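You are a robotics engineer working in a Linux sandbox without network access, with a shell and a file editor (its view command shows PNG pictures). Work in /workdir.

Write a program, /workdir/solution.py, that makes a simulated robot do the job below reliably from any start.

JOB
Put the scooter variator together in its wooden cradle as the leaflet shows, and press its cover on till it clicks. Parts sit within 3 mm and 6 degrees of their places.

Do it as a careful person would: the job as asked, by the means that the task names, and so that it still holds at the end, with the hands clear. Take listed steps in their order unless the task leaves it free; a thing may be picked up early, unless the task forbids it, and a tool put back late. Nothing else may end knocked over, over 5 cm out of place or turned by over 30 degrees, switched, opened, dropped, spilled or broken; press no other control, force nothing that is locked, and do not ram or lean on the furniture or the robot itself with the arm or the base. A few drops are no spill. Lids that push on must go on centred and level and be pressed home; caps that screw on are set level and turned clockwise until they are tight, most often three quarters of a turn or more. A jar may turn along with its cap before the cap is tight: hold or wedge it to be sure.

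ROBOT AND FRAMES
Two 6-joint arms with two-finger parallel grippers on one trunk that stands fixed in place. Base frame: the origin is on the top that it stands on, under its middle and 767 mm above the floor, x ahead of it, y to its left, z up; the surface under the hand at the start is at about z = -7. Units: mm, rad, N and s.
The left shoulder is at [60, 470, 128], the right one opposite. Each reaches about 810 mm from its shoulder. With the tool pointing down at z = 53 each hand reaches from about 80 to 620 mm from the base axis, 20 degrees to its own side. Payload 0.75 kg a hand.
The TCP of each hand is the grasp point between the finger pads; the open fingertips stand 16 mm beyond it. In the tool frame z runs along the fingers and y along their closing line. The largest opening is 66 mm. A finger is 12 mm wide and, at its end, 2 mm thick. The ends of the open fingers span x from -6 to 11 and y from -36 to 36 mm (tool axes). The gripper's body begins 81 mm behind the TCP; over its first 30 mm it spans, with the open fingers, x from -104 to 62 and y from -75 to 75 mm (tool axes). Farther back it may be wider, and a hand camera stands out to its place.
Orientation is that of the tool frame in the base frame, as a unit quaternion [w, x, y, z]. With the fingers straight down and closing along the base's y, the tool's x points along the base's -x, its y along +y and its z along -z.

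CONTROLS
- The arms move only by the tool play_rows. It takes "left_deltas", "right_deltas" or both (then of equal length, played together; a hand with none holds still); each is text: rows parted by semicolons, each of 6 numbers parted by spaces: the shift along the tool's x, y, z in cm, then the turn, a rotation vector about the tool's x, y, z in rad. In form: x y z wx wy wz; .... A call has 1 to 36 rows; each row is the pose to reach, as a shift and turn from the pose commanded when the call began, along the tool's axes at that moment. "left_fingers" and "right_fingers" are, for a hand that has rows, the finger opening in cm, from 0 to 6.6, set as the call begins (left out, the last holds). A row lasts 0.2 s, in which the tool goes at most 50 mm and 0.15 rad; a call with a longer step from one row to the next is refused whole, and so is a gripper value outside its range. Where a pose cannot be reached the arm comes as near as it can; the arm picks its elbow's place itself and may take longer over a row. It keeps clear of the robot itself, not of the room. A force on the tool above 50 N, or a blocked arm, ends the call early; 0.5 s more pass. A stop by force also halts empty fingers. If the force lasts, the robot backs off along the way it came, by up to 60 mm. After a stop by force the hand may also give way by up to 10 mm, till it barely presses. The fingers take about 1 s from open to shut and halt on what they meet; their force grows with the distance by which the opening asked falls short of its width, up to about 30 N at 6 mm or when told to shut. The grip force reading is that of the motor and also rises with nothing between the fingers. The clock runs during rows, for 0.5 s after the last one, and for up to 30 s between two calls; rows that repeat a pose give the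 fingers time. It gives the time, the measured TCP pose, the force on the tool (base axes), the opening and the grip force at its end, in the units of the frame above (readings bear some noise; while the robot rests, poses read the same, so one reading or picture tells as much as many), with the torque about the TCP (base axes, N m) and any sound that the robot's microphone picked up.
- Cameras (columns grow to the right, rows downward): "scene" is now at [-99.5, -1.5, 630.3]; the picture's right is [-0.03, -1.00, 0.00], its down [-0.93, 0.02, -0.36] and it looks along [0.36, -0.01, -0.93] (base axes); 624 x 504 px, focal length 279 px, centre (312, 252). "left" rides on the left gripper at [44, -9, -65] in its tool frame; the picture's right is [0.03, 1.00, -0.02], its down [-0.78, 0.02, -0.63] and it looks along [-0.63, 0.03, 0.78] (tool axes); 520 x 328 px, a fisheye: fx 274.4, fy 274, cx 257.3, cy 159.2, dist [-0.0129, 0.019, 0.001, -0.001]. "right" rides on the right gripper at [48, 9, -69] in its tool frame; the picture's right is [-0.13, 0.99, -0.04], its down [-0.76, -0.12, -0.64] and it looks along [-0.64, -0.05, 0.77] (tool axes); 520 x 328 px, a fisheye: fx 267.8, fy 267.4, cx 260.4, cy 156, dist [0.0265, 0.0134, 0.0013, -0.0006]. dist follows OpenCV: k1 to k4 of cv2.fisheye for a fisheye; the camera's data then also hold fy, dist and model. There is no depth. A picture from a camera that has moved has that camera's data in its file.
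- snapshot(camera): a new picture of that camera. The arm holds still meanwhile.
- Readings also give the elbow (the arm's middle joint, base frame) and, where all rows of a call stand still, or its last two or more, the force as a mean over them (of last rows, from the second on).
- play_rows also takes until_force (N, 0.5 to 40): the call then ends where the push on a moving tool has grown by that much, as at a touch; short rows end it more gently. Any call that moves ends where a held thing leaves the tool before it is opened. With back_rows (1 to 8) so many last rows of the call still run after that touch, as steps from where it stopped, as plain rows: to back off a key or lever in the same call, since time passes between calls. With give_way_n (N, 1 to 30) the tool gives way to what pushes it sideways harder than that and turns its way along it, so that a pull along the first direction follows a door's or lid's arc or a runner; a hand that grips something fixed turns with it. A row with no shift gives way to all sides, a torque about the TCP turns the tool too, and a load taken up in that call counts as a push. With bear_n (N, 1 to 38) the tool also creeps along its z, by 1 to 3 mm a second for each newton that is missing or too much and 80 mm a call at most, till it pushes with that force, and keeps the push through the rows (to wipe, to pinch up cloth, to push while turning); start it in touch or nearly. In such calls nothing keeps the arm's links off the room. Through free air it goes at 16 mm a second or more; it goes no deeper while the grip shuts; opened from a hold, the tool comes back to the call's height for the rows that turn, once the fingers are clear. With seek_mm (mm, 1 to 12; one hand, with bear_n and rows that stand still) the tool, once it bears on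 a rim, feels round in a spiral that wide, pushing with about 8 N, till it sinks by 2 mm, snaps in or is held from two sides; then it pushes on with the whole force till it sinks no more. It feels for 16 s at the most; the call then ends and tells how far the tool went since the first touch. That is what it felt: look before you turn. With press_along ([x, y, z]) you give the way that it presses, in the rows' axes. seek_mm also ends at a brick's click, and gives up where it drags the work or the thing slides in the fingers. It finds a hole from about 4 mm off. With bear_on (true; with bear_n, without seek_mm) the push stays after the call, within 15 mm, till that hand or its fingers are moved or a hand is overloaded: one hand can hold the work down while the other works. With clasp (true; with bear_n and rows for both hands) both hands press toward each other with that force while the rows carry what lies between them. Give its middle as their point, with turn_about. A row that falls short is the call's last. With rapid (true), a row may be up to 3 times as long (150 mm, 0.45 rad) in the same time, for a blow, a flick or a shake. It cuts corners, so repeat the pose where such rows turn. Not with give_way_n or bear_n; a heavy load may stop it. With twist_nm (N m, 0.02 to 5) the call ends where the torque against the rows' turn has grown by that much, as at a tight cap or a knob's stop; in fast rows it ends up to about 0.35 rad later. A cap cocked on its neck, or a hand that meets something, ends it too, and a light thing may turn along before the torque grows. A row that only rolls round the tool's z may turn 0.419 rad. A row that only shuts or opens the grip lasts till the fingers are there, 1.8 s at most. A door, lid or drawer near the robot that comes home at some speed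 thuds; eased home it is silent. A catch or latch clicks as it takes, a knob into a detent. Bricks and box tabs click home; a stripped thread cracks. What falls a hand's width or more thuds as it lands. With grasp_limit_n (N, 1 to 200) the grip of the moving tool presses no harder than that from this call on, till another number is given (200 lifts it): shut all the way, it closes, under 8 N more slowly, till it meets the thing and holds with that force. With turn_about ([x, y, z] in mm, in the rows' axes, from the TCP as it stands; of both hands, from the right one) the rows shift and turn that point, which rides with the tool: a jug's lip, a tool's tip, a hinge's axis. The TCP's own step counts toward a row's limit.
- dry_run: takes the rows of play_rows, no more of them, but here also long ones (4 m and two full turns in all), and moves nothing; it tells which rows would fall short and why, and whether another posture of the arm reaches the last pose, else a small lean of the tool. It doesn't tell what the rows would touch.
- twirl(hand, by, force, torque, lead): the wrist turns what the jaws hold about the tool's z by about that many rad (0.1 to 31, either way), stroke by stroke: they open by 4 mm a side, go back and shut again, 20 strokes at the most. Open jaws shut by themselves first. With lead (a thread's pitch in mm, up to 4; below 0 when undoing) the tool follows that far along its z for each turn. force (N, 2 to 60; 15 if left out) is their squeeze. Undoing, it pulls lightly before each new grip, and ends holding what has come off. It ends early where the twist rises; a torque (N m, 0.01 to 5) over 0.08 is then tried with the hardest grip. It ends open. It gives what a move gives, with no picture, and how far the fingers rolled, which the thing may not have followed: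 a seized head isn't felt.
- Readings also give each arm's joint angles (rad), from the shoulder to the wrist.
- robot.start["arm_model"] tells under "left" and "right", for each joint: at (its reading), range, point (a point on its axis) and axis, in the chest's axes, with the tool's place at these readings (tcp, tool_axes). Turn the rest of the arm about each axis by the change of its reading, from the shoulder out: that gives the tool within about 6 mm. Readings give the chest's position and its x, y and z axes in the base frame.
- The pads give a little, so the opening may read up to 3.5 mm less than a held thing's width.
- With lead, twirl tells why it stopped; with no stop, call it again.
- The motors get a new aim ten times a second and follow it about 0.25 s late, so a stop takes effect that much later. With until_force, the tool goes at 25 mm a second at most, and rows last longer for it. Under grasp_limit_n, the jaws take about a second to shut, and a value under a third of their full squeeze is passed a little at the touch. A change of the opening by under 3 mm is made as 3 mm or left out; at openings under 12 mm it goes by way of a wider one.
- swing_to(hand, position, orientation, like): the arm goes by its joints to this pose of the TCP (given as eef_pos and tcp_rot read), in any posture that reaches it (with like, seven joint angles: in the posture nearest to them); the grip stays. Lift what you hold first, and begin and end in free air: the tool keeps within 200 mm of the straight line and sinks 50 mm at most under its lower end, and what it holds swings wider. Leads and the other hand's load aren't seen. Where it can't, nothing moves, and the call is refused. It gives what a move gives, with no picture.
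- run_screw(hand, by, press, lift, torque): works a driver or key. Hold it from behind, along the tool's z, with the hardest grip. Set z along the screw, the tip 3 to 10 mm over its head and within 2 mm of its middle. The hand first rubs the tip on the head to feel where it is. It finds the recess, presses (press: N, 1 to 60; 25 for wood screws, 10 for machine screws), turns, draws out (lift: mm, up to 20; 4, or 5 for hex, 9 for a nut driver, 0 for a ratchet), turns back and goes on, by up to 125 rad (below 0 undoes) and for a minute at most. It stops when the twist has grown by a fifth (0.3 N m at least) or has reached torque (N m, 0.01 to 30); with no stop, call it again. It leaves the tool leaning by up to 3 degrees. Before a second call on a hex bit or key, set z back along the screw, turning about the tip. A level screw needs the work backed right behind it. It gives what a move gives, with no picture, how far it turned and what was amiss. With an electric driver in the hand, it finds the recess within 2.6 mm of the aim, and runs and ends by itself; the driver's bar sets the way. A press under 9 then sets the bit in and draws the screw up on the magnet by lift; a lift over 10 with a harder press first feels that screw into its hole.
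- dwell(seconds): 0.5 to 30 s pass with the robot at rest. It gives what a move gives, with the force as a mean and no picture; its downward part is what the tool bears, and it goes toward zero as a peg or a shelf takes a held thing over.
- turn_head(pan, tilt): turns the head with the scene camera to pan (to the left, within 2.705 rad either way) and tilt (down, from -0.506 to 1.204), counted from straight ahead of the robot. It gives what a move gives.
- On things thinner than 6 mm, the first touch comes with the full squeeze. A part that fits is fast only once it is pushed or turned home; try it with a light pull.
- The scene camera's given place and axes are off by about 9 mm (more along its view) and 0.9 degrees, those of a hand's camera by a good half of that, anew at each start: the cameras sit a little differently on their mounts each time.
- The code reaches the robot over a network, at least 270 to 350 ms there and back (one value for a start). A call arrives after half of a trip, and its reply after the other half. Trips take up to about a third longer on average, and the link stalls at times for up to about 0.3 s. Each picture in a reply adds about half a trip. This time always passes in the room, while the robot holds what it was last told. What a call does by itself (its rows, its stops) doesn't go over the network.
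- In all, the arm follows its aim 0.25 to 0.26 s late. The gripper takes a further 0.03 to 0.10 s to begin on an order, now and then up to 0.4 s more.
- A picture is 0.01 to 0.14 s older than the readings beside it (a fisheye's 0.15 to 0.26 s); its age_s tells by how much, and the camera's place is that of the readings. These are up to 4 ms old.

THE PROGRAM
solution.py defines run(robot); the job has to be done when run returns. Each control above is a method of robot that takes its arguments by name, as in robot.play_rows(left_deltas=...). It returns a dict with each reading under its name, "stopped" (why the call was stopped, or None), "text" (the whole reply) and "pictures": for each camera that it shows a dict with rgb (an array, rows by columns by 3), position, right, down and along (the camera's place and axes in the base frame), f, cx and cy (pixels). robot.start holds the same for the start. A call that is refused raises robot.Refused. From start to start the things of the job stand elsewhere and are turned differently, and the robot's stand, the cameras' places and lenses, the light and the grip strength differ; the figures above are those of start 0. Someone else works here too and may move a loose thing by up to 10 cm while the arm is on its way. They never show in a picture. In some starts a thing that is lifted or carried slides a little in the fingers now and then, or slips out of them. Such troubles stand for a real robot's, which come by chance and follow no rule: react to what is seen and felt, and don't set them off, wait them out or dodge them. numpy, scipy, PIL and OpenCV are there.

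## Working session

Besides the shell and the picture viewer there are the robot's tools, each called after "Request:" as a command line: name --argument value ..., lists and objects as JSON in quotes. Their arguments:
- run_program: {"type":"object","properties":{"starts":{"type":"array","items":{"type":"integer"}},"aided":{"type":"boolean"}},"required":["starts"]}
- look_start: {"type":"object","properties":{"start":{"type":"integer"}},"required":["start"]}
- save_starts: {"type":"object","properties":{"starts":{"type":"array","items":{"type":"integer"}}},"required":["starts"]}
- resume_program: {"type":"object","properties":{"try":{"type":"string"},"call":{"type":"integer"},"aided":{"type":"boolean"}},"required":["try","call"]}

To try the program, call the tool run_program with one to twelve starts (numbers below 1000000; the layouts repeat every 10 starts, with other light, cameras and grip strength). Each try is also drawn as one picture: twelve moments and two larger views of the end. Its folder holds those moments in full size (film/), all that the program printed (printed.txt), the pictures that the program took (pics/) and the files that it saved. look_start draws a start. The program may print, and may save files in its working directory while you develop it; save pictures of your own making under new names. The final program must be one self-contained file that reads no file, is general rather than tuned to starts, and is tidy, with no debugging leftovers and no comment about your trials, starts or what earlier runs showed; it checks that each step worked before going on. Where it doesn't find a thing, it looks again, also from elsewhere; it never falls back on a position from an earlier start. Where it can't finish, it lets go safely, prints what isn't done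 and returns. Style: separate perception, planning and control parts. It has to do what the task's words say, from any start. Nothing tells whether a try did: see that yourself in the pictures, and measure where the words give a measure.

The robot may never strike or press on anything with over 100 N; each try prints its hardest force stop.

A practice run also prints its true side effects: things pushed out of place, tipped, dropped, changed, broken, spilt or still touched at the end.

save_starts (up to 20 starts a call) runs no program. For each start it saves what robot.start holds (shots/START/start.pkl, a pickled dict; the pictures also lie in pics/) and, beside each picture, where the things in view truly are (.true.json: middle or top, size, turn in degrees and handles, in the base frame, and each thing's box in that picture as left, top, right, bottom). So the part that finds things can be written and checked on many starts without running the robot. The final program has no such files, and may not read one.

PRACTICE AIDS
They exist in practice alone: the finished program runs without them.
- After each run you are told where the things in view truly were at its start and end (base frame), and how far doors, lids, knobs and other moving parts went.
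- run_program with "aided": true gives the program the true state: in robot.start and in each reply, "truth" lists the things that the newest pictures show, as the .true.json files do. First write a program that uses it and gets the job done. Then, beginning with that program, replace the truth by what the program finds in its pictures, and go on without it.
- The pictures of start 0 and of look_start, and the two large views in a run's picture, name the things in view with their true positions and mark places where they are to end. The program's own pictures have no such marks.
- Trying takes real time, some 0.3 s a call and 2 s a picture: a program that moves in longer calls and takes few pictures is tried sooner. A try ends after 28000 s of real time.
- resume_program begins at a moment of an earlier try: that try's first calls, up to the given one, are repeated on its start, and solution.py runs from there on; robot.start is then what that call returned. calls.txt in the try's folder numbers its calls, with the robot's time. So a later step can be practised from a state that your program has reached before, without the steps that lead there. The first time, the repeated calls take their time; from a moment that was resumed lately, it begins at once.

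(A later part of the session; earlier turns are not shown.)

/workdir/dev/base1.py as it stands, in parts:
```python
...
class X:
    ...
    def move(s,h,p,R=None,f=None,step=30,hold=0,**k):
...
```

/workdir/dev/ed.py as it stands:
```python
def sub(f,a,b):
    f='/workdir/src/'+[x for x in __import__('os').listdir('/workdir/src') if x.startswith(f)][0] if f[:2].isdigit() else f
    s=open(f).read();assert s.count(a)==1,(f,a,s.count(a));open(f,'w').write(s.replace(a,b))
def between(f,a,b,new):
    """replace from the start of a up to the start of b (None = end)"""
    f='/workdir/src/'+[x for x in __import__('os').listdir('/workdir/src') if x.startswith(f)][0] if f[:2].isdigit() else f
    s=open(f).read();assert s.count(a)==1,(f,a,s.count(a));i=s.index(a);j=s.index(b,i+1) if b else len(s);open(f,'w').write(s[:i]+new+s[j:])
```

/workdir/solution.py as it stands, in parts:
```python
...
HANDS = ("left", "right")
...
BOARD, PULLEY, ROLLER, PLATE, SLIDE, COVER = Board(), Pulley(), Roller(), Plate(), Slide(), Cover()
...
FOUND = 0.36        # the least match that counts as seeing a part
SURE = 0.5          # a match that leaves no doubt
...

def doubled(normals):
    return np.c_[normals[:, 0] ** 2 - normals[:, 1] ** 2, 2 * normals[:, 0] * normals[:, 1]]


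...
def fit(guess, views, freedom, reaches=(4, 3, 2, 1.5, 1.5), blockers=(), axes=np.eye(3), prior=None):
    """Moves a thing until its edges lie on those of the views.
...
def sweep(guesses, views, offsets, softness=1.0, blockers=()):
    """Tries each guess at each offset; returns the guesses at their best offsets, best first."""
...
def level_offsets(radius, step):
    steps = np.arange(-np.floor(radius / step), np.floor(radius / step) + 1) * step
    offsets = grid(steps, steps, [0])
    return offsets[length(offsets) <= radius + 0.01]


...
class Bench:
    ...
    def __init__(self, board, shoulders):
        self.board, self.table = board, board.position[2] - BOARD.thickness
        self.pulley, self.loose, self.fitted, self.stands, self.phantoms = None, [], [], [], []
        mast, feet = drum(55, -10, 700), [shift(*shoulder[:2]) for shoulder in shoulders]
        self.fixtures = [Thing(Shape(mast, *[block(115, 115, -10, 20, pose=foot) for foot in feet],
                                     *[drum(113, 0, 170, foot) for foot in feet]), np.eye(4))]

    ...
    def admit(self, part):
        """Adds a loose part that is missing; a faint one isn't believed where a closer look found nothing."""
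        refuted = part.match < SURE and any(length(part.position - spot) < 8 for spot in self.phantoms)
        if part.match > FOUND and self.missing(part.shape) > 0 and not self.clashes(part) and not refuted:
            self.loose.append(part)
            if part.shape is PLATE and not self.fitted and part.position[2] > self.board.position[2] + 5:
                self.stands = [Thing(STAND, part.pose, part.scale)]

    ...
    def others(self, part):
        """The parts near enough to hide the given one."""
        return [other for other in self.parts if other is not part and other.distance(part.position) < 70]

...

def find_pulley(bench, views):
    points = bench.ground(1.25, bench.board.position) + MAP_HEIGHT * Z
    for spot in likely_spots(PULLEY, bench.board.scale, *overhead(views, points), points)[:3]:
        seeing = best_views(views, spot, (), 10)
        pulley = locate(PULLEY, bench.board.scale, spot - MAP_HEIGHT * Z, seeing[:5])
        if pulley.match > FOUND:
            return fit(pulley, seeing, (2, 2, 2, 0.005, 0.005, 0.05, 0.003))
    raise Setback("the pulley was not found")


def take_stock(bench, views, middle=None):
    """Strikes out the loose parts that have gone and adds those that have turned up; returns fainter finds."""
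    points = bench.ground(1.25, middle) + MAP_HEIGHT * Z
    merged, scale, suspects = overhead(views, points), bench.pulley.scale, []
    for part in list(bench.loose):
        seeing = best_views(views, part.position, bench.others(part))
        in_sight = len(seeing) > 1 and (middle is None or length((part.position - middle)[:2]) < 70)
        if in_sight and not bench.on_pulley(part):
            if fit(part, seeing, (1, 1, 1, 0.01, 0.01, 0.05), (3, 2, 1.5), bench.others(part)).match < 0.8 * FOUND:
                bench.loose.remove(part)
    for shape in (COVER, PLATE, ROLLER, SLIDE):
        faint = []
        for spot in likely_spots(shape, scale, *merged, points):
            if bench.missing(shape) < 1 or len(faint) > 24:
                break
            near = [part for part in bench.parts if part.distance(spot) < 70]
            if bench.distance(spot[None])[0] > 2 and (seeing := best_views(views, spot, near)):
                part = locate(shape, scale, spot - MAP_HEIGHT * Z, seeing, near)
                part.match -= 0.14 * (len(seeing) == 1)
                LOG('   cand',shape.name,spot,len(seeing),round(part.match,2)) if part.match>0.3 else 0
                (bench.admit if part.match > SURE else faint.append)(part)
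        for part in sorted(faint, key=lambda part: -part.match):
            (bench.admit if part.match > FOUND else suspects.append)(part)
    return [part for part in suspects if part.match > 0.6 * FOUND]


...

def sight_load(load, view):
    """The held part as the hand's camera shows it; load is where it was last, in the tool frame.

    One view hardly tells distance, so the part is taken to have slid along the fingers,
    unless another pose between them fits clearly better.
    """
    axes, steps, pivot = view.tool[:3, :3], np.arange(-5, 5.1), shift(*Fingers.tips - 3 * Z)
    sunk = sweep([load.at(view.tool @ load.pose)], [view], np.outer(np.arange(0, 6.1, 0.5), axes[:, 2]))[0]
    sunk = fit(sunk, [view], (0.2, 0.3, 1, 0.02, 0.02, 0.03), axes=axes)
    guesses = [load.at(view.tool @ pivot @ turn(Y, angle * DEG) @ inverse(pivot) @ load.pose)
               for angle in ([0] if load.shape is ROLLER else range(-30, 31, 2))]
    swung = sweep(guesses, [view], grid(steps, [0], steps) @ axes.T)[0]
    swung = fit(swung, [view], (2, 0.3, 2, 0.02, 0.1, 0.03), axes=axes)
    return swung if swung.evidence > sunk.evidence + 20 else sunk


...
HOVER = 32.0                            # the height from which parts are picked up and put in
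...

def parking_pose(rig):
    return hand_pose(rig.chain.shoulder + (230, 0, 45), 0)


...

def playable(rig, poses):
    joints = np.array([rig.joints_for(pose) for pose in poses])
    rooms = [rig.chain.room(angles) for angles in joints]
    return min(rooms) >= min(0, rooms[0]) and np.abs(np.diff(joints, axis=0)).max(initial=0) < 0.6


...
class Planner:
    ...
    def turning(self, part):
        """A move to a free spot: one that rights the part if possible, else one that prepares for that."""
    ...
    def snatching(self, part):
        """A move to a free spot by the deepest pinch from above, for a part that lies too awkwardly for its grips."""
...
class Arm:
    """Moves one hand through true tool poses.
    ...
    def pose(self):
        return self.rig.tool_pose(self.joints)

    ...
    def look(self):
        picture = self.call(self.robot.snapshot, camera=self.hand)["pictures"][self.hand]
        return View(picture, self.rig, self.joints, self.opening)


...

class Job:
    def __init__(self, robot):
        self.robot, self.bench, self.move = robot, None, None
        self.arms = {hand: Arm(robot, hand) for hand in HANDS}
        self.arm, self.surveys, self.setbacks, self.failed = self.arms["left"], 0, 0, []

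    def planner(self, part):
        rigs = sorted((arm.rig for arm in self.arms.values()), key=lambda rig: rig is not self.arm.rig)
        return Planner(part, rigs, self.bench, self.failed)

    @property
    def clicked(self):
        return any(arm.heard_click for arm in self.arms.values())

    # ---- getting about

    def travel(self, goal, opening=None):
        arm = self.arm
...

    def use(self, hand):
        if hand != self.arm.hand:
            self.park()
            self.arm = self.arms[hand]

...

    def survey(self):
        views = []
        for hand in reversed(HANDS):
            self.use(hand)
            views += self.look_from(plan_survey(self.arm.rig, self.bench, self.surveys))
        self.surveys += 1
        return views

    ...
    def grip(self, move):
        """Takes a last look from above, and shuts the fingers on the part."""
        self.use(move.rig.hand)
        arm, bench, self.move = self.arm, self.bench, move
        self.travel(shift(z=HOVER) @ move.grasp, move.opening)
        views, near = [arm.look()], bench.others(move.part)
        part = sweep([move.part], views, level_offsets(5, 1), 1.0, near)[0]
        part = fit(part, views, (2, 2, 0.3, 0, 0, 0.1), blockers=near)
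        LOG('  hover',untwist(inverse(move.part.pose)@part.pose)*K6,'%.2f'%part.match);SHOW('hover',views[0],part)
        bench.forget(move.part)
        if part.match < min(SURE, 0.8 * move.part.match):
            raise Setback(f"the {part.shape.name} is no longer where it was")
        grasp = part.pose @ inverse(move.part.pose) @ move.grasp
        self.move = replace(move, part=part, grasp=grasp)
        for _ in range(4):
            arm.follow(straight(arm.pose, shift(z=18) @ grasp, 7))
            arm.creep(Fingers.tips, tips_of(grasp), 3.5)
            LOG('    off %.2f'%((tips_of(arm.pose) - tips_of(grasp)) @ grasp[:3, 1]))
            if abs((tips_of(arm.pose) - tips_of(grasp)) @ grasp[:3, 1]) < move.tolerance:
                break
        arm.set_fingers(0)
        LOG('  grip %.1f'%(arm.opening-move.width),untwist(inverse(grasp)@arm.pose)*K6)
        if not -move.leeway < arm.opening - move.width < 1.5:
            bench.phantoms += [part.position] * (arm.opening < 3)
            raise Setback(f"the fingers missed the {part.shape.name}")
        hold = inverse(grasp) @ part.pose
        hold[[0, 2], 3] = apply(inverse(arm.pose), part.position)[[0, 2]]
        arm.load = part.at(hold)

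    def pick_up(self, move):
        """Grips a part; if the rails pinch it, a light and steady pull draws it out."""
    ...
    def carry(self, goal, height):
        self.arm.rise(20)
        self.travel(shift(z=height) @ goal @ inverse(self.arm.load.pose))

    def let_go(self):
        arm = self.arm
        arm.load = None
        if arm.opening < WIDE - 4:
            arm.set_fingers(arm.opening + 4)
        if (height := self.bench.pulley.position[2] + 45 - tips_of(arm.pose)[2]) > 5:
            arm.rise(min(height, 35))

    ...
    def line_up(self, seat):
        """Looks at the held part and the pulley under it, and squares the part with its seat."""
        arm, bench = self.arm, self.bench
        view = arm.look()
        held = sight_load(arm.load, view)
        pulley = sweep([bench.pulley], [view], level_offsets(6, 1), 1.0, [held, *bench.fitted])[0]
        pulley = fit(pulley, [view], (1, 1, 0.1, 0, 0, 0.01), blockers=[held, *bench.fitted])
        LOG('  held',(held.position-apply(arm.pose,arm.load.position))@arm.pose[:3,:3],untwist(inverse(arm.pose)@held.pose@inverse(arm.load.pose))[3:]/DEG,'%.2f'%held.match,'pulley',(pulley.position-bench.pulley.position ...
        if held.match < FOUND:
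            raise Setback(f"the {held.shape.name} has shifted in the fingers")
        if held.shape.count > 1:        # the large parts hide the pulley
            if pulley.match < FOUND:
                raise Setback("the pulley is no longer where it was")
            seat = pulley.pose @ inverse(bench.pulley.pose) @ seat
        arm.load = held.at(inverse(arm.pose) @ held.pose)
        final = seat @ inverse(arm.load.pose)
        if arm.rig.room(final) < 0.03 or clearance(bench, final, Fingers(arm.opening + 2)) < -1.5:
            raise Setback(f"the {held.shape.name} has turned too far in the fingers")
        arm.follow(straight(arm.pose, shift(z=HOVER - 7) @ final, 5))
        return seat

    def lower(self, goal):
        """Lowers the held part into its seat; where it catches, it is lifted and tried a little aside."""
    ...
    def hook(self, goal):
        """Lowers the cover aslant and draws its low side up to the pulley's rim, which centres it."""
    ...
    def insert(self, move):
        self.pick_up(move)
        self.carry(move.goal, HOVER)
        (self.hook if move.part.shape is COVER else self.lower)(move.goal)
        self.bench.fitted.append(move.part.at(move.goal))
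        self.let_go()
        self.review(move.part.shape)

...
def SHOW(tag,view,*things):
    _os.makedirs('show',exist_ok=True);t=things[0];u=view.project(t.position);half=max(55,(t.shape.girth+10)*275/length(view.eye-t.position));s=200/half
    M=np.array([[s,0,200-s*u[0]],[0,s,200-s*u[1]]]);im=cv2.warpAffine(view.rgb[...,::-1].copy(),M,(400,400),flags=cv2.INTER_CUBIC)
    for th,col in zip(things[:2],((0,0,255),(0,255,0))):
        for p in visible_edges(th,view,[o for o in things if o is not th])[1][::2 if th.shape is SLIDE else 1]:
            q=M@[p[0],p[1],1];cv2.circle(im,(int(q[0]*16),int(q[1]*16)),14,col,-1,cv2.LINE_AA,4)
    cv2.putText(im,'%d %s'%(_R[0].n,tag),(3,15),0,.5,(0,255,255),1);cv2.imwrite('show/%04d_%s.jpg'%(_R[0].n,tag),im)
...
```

```bash
cd /workdir && cat > /tmp/e.py <<'E'
from ed import *
sub('70','''        views, near = [arm.look()], bench.others(move.part)
        part = sweep([move.part], views, level_offsets(5, 1), 1.0, near)[0]
        part = fit(part, views, (2, 2, 0.3, 0, 0, 0.1), blockers=near)
''','''        view = arm.look()
        part = sight_part(bench, move.part, view)
''')
sub('70',"SHOW('hover',views[0],part)","SHOW('hover',view,part)")
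sub('70','''        pulley = sweep([bench.pulley], [view], level_offsets(6, 1), 1.0, [held, *bench.fitted])[0]
        pulley = fit(pulley, [view], (1, 1, 0.1, 0, 0, 0.01), blockers=[held, *bench.fitted])
''','''        pulley = sight_pulley(bench, held, view)
''')
sub('40','''def sight_load(''','''def sight_part(bench, part, view):
    """A known part as the camera of the hand over it shows it."""
    near = bench.others(part)
    guesses = part, sweep([part], [view], level_offsets(5, 1), 1.0, near)[0]
    return max((fit(guess, [view], (2, 2, 0.3, 0, 0, 0.1), blockers=near) for guess in guesses),
               key=lambda thing: thing.evidence)


def sight_pulley(bench, held, view):
    """The pulley as the hand's camera shows it under a held part."""
    near = [held, *bench.fitted]
    guess = sweep([bench.pulley], [view], level_offsets(6, 1), 1.0, near)[0]
    return fit(guess, [view], (1, 1, 0.1, 0, 0, 0.01), blockers=near)


def sight_load(''')
E
PYTHONPATH=dev python3 /tmp/e.py; dev/final.sh; sed -n '/^class Job/,$p' solution.py | sed -n '135,400p'
```

```text
unused local outlines eye
2157 lines
        part = locate(guess.shape, guess.scale, ground, views, bench.others(guess))
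        bench.admit(part)
        if part not in bench.loose:
            bench.phantoms.append(guess.position)
            raise Setback(f"the {part.shape.name} is not where it was expected")
        return part

    # ---- handling parts

    def grip(self, move):
        """Takes a last look from above, and shuts the fingers on the part."""
        self.use(move.rig.hand)
        arm, bench, self.move = self.arm, self.bench, move
        self.travel(shift(z=HOVER) @ move.grasp, move.opening)
        view = arm.look()
        part = sight_part(bench, move.part, view)
        bench.forget(move.part)
        if part.match < min(SURE, 0.8 * move.part.match):
            raise Setback(f"the {part.shape.name} is no longer where it was")
        grasp = part.pose @ inverse(move.part.pose) @ move.grasp
        self.move = replace(move, part=part, grasp=grasp)
        for _ in range(4):
            arm.follow(straight(arm.pose, shift(z=18) @ grasp, 7))
            arm.creep(Fingers.tips, tips_of(grasp), 3.5)
            if abs((tips_of(arm.pose) - tips_of(grasp)) @ grasp[:3, 1]) < move.tolerance:
                break
        arm.set_fingers(0)
        if not -move.leeway < arm.opening - move.width < 1.5:
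            bench.phantoms += [part.position] * (arm.opening < 3)
            raise Setback(f"the fingers missed the {part.shape.name}")
        hold = inverse(grasp) @ part.pose
        hold[[0, 2], 3] = apply(inverse(arm.pose), part.position)[[0, 2]]
        arm.load = part.at(hold)

    def pick_up(self, move):
        """Grips a part; if the rails pinch it, a light and steady pull draws it out."""
        if not self.bench.wedges(move.part):
            return self.grip(move)
        self.use(move.rig.hand)
        self.travel(shift(z=HOVER - 9) @ move.grasp, move.opening)
        self.arm.rise(9, 3)
        unladen = self.arm.upward_force
        self.grip(move)
        if not self.arm.draw(unladen):
            self.arm.creep(self.arm.load.position, move.part.position)
            self.let_go()
            raise Setback("a roller is stuck between the rails")

    def carry(self, goal, height):
        self.arm.rise(20)
        self.travel(shift(z=height) @ goal @ inverse(self.arm.load.pose))

    def let_go(self):
        arm = self.arm
        arm.load = None
        if arm.opening < WIDE - 4:
            arm.set_fingers(arm.opening + 4)
        if (height := self.bench.pulley.position[2] + 45 - tips_of(arm.pose)[2]) > 5:
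            arm.rise(min(height, 35))

    def lay_down(self, goal):
        """Sets the held part down until it touches."""
        self.carry(goal, 20)
        arm = self.arm
        arm.creep(arm.load.position, goal[:3, 3] - 1.5 * Z, 3.5)
        self.bench.loose.insert(0, arm.load.at(goal))
        self.let_go()

    def put_back(self):
        """Sets the held part down where it was taken; one out of the pulley goes to a free spot."""
        arm, part, grasp = self.arm, self.move.part, self.move.grasp
        if self.bench.on_pulley(part):
            grasp = max((shift(*spot - part.foot) @ grasp for spot in self.bench.free_spots(part)),
                        key=arm.rig.room, default=grasp)
        self.lay_down(grasp @ arm.load.pose)

    def line_up(self, seat):
        """Looks at the held part and the pulley under it, and squares the part with its seat."""
        arm, bench = self.arm, self.bench
        view = arm.look()
        held = sight_load(arm.load, view)
        pulley = sight_pulley(bench, held, view)
        if held.match < FOUND:
            raise Setback(f"the {held.shape.name} has shifted in the fingers")
        if held.shape.count > 1:        # the large parts hide the pulley
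            if pulley.match < FOUND:
                raise Setback("the pulley is no longer where it was")
            seat = pulley.pose @ inverse(bench.pulley.pose) @ seat
        arm.load = held.at(inverse(arm.pose) @ held.pose)
        final = seat @ inverse(arm.load.pose)
        if arm.rig.room(final) < 0.03 or clearance(bench, final, Fingers(arm.opening + 2)) < -1.5:
            raise Setback(f"the {held.shape.name} has turned too far in the fingers")
        arm.follow(straight(arm.pose, shift(z=HOVER - 7) @ final, 5))
        return seat

    def lower(self, goal):
        """Lowers the held part into its seat; where it catches, it is lifted and tried a little aside."""
        arm = self.arm
        for aside in 0.7 * np.array([0 * X, -X, X, Y, -Y]):
            seat = self.line_up(goal)
            left = arm.creep(arm.load.position, apply(seat, aside))
            if left < 3:
                return
            arm.rise(max(5, HOVER - left))
        raise Setback(f"the {arm.load.shape.name} doesn't go into its seat")

    def hook(self, goal):
        """Lowers the cover aslant and draws its low side up to the pulley's rim, which centres it."""
        arm, middle = self.arm, goal[:3, 3] + 8.5 * Z
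        outward, low_side, _ = arm.axes
        self.line_up(shift(*middle + 1.5 * low_side) @ turn(outward, -6 * DEG) @ pose_of(goal[:3, :3]))
        arm.creep(arm.load.position, middle + 1.5 * low_side)
        arm.sidle(arm.load.position, middle - 1.2 * low_side)

    def insert(self, move):
        self.pick_up(move)
        self.carry(move.goal, HOVER)
        (self.hook if move.part.shape is COVER else self.lower)(move.goal)
        self.bench.fitted.append(move.part.at(move.goal))
        self.let_go()
        self.review(move.part.shape)

    # ---- the steps

    def advance(self, shape):
        """Brings a loose part into its seat, or a step nearer to that."""
        bench = self.bench
        parts = [part for part in bench.loose if part.shape is shape]
        if not parts:
            return self.seek(shape)
        part = min(parts, key=lambda part: (not bench.on_pulley(part), bench.wedges(part)))
        if (part.match < SURE or shape is SLIDE) and not bench.on_pulley(part):
            part = self.examine(part)
        planner = self.planner(part)
        if move := planner.fitting(part):
            if move.rig is not self.arm.rig or not bench.fitted:
                seat = inverse(bench.pulley.pose) @ move.goal
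                self.use(move.rig.hand)
                track_pulley(bench, self.look_at(bench.pulley.position))
                move.goal = bench.pulley.pose @ seat
            self.insert(move)
        elif move := planner.turning(part) or shape.count > 1 and planner.snatching(part):
            self.pick_up(move)
            self.lay_down(move.goal)
            if bench.on_pulley(part):
                self.review(shape)
        else:
            bench.forget(part)
            self.failed.clear()
            raise Setback(f"no hand can take hold of a {shape.name}")

    def advance_slide(self, shape):
        """Centres the plate first, since a slide that catches on the edge of its notch would tip it."""
        plate = self.bench.seated(PLATE)
        for _ in range(3):
            off_centre = length(self.bench.pulley.to_own(plate.position)[:2]) > 0.6
            if off_centre and (move := self.planner(plate).centring()):
                self.grip(move)
                self.let_go()
                self.review(shape)
        if self.bench.free_seats(shape):
            self.advance(shape)

    def press_cover(self, shape):
        """Takes the seated cover by its neck and pushes it straight down till it clicks."""
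        if self.bench.free_seats(shape):
            return self.advance(shape)
        if not (move := self.planner(self.bench.seated(shape)).holding()):
            raise Setback("no hand can press the cover")
        self.grip(move)
        self.arm.load = None
        self.arm.press()
        self.let_go()
        self.review(shape)
        if not self.clicked:
            raise Setback("the cover has not clicked")

    def recover(self, shape):
        """Puts back what the hand holds, and looks afresh at the pulley and the place of the setback."""
        spot = tips_of(self.arm.pose)
        spot[2] = self.bench.level(spot)
        if self.arm.load:
            self.put_back()
        else:
            self.let_go()
        if shape.count == 1:            # a large part that has gone astray may hide the pulley
            self.look_round(shape, spot)
        try:
            self.review(shape)
        except Setback:
            self.search(shape)
        self.look_round(shape, spot)

    def persist(self, step, shape, done):
        """Repeats a step until it is done, recovering from setbacks."""
        trouble = None
        for _ in range(12 + 7 * shape.count):
            earlier = self.move
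            try:
                if trouble:
                    self.recover(shape)
                trouble = None
                if done():
                    return
                step(shape)
            except Setback as setback:
                trouble = setback
                self.setbacks += 1
                self.failed += [self.move] * (self.move is not earlier)
        raise Unfinished(trouble or f"a {shape.name} was not found or would not stay in its seat")

    def assemble(self):
        self.prepare()
        for shape in ORDER:
            step = self.advance_slide if shape is SLIDE else self.advance
            self.persist(step, shape, lambda: not self.bench.free_seats(shape))
        self.persist(self.press_cover, COVER, lambda: self.clicked and not self.bench.free_seats(COVER))

    def withdraw(self):
        """Sets down what is held and takes the hand clear."""
        with suppress(Setback):
            if self.arm.load:
                self.put_back()
        with suppress(Setback):
            if self.arm.load:
                self.arm.creep(Fingers.tips, np.r_[tips_of(self.arm.pose)[:2], self.bench.table], 5)
        with suppress(Setback):
            if self.move:
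                self.let_go()
        with suppress(Setback):
            if self.bench:
                self.park()

    def left_to_do(self):
        counts = {shape: len(self.bench.free_seats(shape)) if self.move else shape.count for shape in ORDER}
        steps = [f"fit {count} x {shape.name}" for shape, count in counts.items() if count]
        return ", ".join(steps + ["press the cover on"] * (not self.clicked))


def run(robot):
    job = Job(robot)
    try:
        job.assemble()
        print("The variator is together, and its cover has clicked.")
    except Exception as reason:         # whatever stops the job, the hand still lets go and comes clear
        print(f"Stopped: {reason}. Not done: {job.left_to_do()}.")
    job.withdraw()
```

```bash
cd /workdir && cat > /tmp/e.py <<'E'
from ed import *
sub('70','''class Job:
    def __init__(self, robot):
        self.robot, self.bench, self.move = robot, None, None
        self.arms = {hand: Arm(robot, hand) for hand in HANDS}
        self.arm, self.surveys, self.setbacks, self.failed = self.arms["left"], 0, 0, []
''','''class Job:
    """Carries out the leaflet's steps. One hand works at a time while the other is parked."""

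    def __init__(self, robot):
        self.robot, self.bench = robot, None
        self.arms = {hand: Arm(robot, hand) for hand in HANDS}
        self.arm = self.arms["left"]                # the arm at work
        self.move, self.failed = None, []           # the latest transfer, and those that went wrong
        self.surveys, self.setbacks = 0, 0          # counted so as to vary the viewpoints
''')
sub('70','''            bench.phantoms += [part.position] * (arm.opening < 3)
''','''            if arm.opening < 3:
                bench.phantoms.append(part.position)
''')
sub('70','''                self.failed += [self.move] * (self.move is not earlier)
''','''                if self.move is not earlier:
                    self.failed.append(self.move)
''')
sub('70','''    def insert(self, move):
        self.pick_up(move)
        self.carry(move.goal, HOVER)
        (self.hook if move.part.shape is COVER else self.lower)(move.goal)
''','''    def insert(self, move):
        """Takes a part to its seat, and checks that it sits there."""
        self.pick_up(move)
        self.carry(move.goal, HOVER)
        if move.part.shape is COVER:
            for arm in self.arms.values():
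                arm.heard_click = False
            self.hook(move.goal)
        else:
            self.lower(move.goal)
''')
sub('70','''    def carry(self, goal, height):
''','''    def carry(self, goal, height):
        """Brings the held part to a height above its goal pose."""
''')
sub('70','''    def let_go(self):
''','''    def let_go(self):
        """Opens the fingers a little and draws them up."""
''')
sub('70','''    def use(self, hand):
''','''    def use(self, hand):
        """Hands the work over to the given hand."""
''')
sub('70','''    def survey(self):
''','''    def survey(self):
        """Views of the whole bench from both hands; no two surveys in a row are alike."""
''')
sub('70','''planner.turning(part) or shape.count > 1 and planner.snatching(part):''','''planner.turning(part) or (shape.count > 1 and planner.snatching(part)):''')
sub('70','''        return ", ".join(steps + ["press the cover on"] * (not self.clicked))
''','''        if not self.clicked:
            steps.append("press the cover on")
        return ", ".join(steps) or "the last check"
''')
sub('28','''        self.pulley, self.loose, self.fitted, self.stands, self.phantoms = None, [], [], [], []
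''','''        self.pulley, self.loose, self.fitted, self.stands = None, [], [], []
        self.phantoms = []      # places where a supposed part turned out not to be
''')
sub('35','''                (bench.admit if part.match > SURE else faint.append)(part)
        for part in sorted(faint, key=lambda part: -part.match):
            (bench.admit if part.match > FOUND else suspects.append)(part)
    return [part for part in suspects if part.match > 0.6 * FOUND]
''','''                if part.match > SURE:
                    bench.admit(part)
                else:
                    faint.append(part)
        for part in sorted(faint, key=lambda part: -part.match):
            if part.match > FOUND:
                bench.admit(part)
            elif part.match > 0.6 * FOUND:
                suspects.append(part)
    return suspects
''')
sub('35','''def find_pulley(bench, views):
''','''def find_pulley(bench, views):
    """The pulley, found by the round outline of its cradle."""
''')
sub('25','''def doubled(normals):
''','''def doubled(normals):
    """Unit vectors of twice the angle, so that opposite directions are alike."""
''')
sub('50','''def playable(rig, poses):
''','''def playable(rig, poses):
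    """Whether the arm can go through the poses within its range and without a jump of posture."""
''')
sub('50','''def parking_pose(rig):
''','''def parking_pose(rig):
    """A pose clear of the work, in front of the hand's own shoulder."""
''')
E
PYTHONPATH=dev python3 /tmp/e.py; dev/final.sh; python3 -c "import solution" && grep -n "#" solution.py | grep -v "# ===\|# ----" | cut -c1-130 | tail -32; grep -n "open(\|import \|print(" solution.py; tail -c 60 solution.py | od -c | tail -3; cp solution.py runs/final_044.py
```

```text
unused local outlines eye
2186 lines
156:SKIN = 0.2      # solids are this much smaller than their edges, so as not to hide them
244:    grooves, groove_half = np.array([(-0.85, 162, 0), (-57.8, 162, 0)]), 68.0      # each between two rails
458:ORDER = ROLLER, PLATE, SLIDE, COVER         # the leaflet's order of assembly
459:STAND = Shape(drum(38, -10, 0))             # the wooden disc under the ramp plate
509:# Perception: pictures
630:# Perception: fitting edge models
633:FOUND = 0.36        # the least match that counts as seeing a part
634:SURE = 0.5          # a match that leaves no doubt
735:# Perception: the bench
744:        self.phantoms = []      # places where a supposed part turned out not to be
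854:# Perception: calibrating the arms and their cameras
859:    likely_errors = np.r_[0.03, 0.01, 0.01, 0.03, 0.03, 0.03,       # zeros of the joints
860:                          4.0, 4.0, 4.0, 0.008, 0.008, 0.008,       # shift and turn of the camera
861:                          2.0, 2.0, 2.0, 0.003, 0.003,              # shift and tilt of the shoulder
862:                          0.005, 0.005, 0.005]                      # bending under the arm's weight
1022:# Perception: finding the parts
1101:MAP_HEIGHT = 13.5   # all parts have their widest outline at about this height
1179:# Perception: the assembly and the part in the fingers
1338:# Planning
1341:WIDE = 66.0                             # the largest finger opening
1342:HOVER = 32.0                            # the height from which parts are picked up and put in
1345:SIGHT_LINE = unit(np.array([-0.52, 0.0, 0.85]))     # from a hand camera, past the fingertips
1489:    leeway: float = 3.5         # how much narrower than width the grip may turn out
1490:    tolerance: float = 1.5      # how far the hand may be off along its closing line
1618:# Control: the arms
1784:# Control: the job
1793:        self.arm = self.arms["left"]                # the arm at work
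1794:        self.move, self.failed = None, []           # the latest transfer, and those that went wrong
1795:        self.surveys, self.setbacks = 0, 0          # counted so as to vary the viewpoints
2014:        if held.shape.count > 1:        # the large parts hide the pulley
2121:        if shape.count == 1:            # a large part that has gone astray may hide the pulley
2183:    except Exception as reason:         # whatever stops the job, the hand still lets go and comes clear
9:import itertools
10:from contextlib import suppress
11:from dataclasses import dataclass, replace
12:from functools import cache, cached_property
14:import cv2
15:import numpy as np
16:from scipy import ndimage
17:from scipy.spatial import ConvexHull
18:from scipy.spatial.transform import Rotation
1405:    def in_the_open(pose):
1412:    for detour, more in ways + [([in_the_open(start), in_the_open(goal)], more) for more in (0, 40, 80)]:
2182:        print("The variator is together, and its cover has clicked.")
2184:        print(f"Stopped: {reason}. Not done: {job.left_to_do()}.")
0000040   d   o   (   )   }   .   "   )  \n                   j   o   b
0000060   .   w   i   t   h   d   r   a   w   (   )  \n
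0000074
```

```bash
cd /workdir && wc -l solution.py && cmp solution.py runs/final_044.py && echo same && grep -n "open(\|np.load\|pickle\|imread\|imwrite\|LOG\|SHOW\|CHECKPOINT" solution.py | head; sed -n 1,60p solution.py
```

```text
2185 solution.py
same
1405:    def in_the_open(pose):
1412:    for detour, more in ways + [([in_the_open(start), in_the_open(goal)], more) for more in (0, 40, 80)]:
"""Assembles a scooter variator: six rollers, the ramp plate, three slide pieces and the cover.

The arms first survey the bench, and the survey pictures calibrate their joints and cameras.
Every part is then found by fitting its edge model to hand-camera pictures: where it lies,
how it sits in the fingers, and how it has come to rest in the pulley.

Units are mm, rad and N. Poses are 4 x 4 matrices, in the base frame unless named otherwise.
"""
import itertools
from contextlib import suppress
from dataclasses import dataclass, replace
from functools import cache, cached_property

import cv2
import numpy as np
from scipy import ndimage
from scipy.spatial import ConvexHull
from scipy.spatial.transform import Rotation

HANDS = ("left", "right")
DEG = np.pi / 180
X, Y, Z = np.eye(3)


class Setback(Exception):
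    """An attempt went wrong; it may be made again after a fresh look."""


class Unfinished(Exception):
    """A step of the job can't be completed."""


# ======================================================================================
# Geometry
# ======================================================================================

def pose_of(rotation=np.eye(3), position=(0, 0, 0)):
    pose = np.eye(4)
    pose[:3, :3], pose[:3, 3] = rotation, position
    return pose


def shift(x=0.0, y=0.0, z=0.0):
    return pose_of(position=(x, y, z))


def turn(axis, angle):
    return pose_of(cv2.Rodrigues(np.asarray(axis, float) * angle)[0])


def twist(step):
    """The pose made of a shift step[:3] and a rotation vector step[3:6]."""
    return shift(*step[:3]) @ turn(step[3:6], 1.0)


def untwist(pose):
    return np.r_[pose[:3, 3], Rotation.from_matrix(pose[:3, :3]).as_rotvec()]


def inverse(pose):
```

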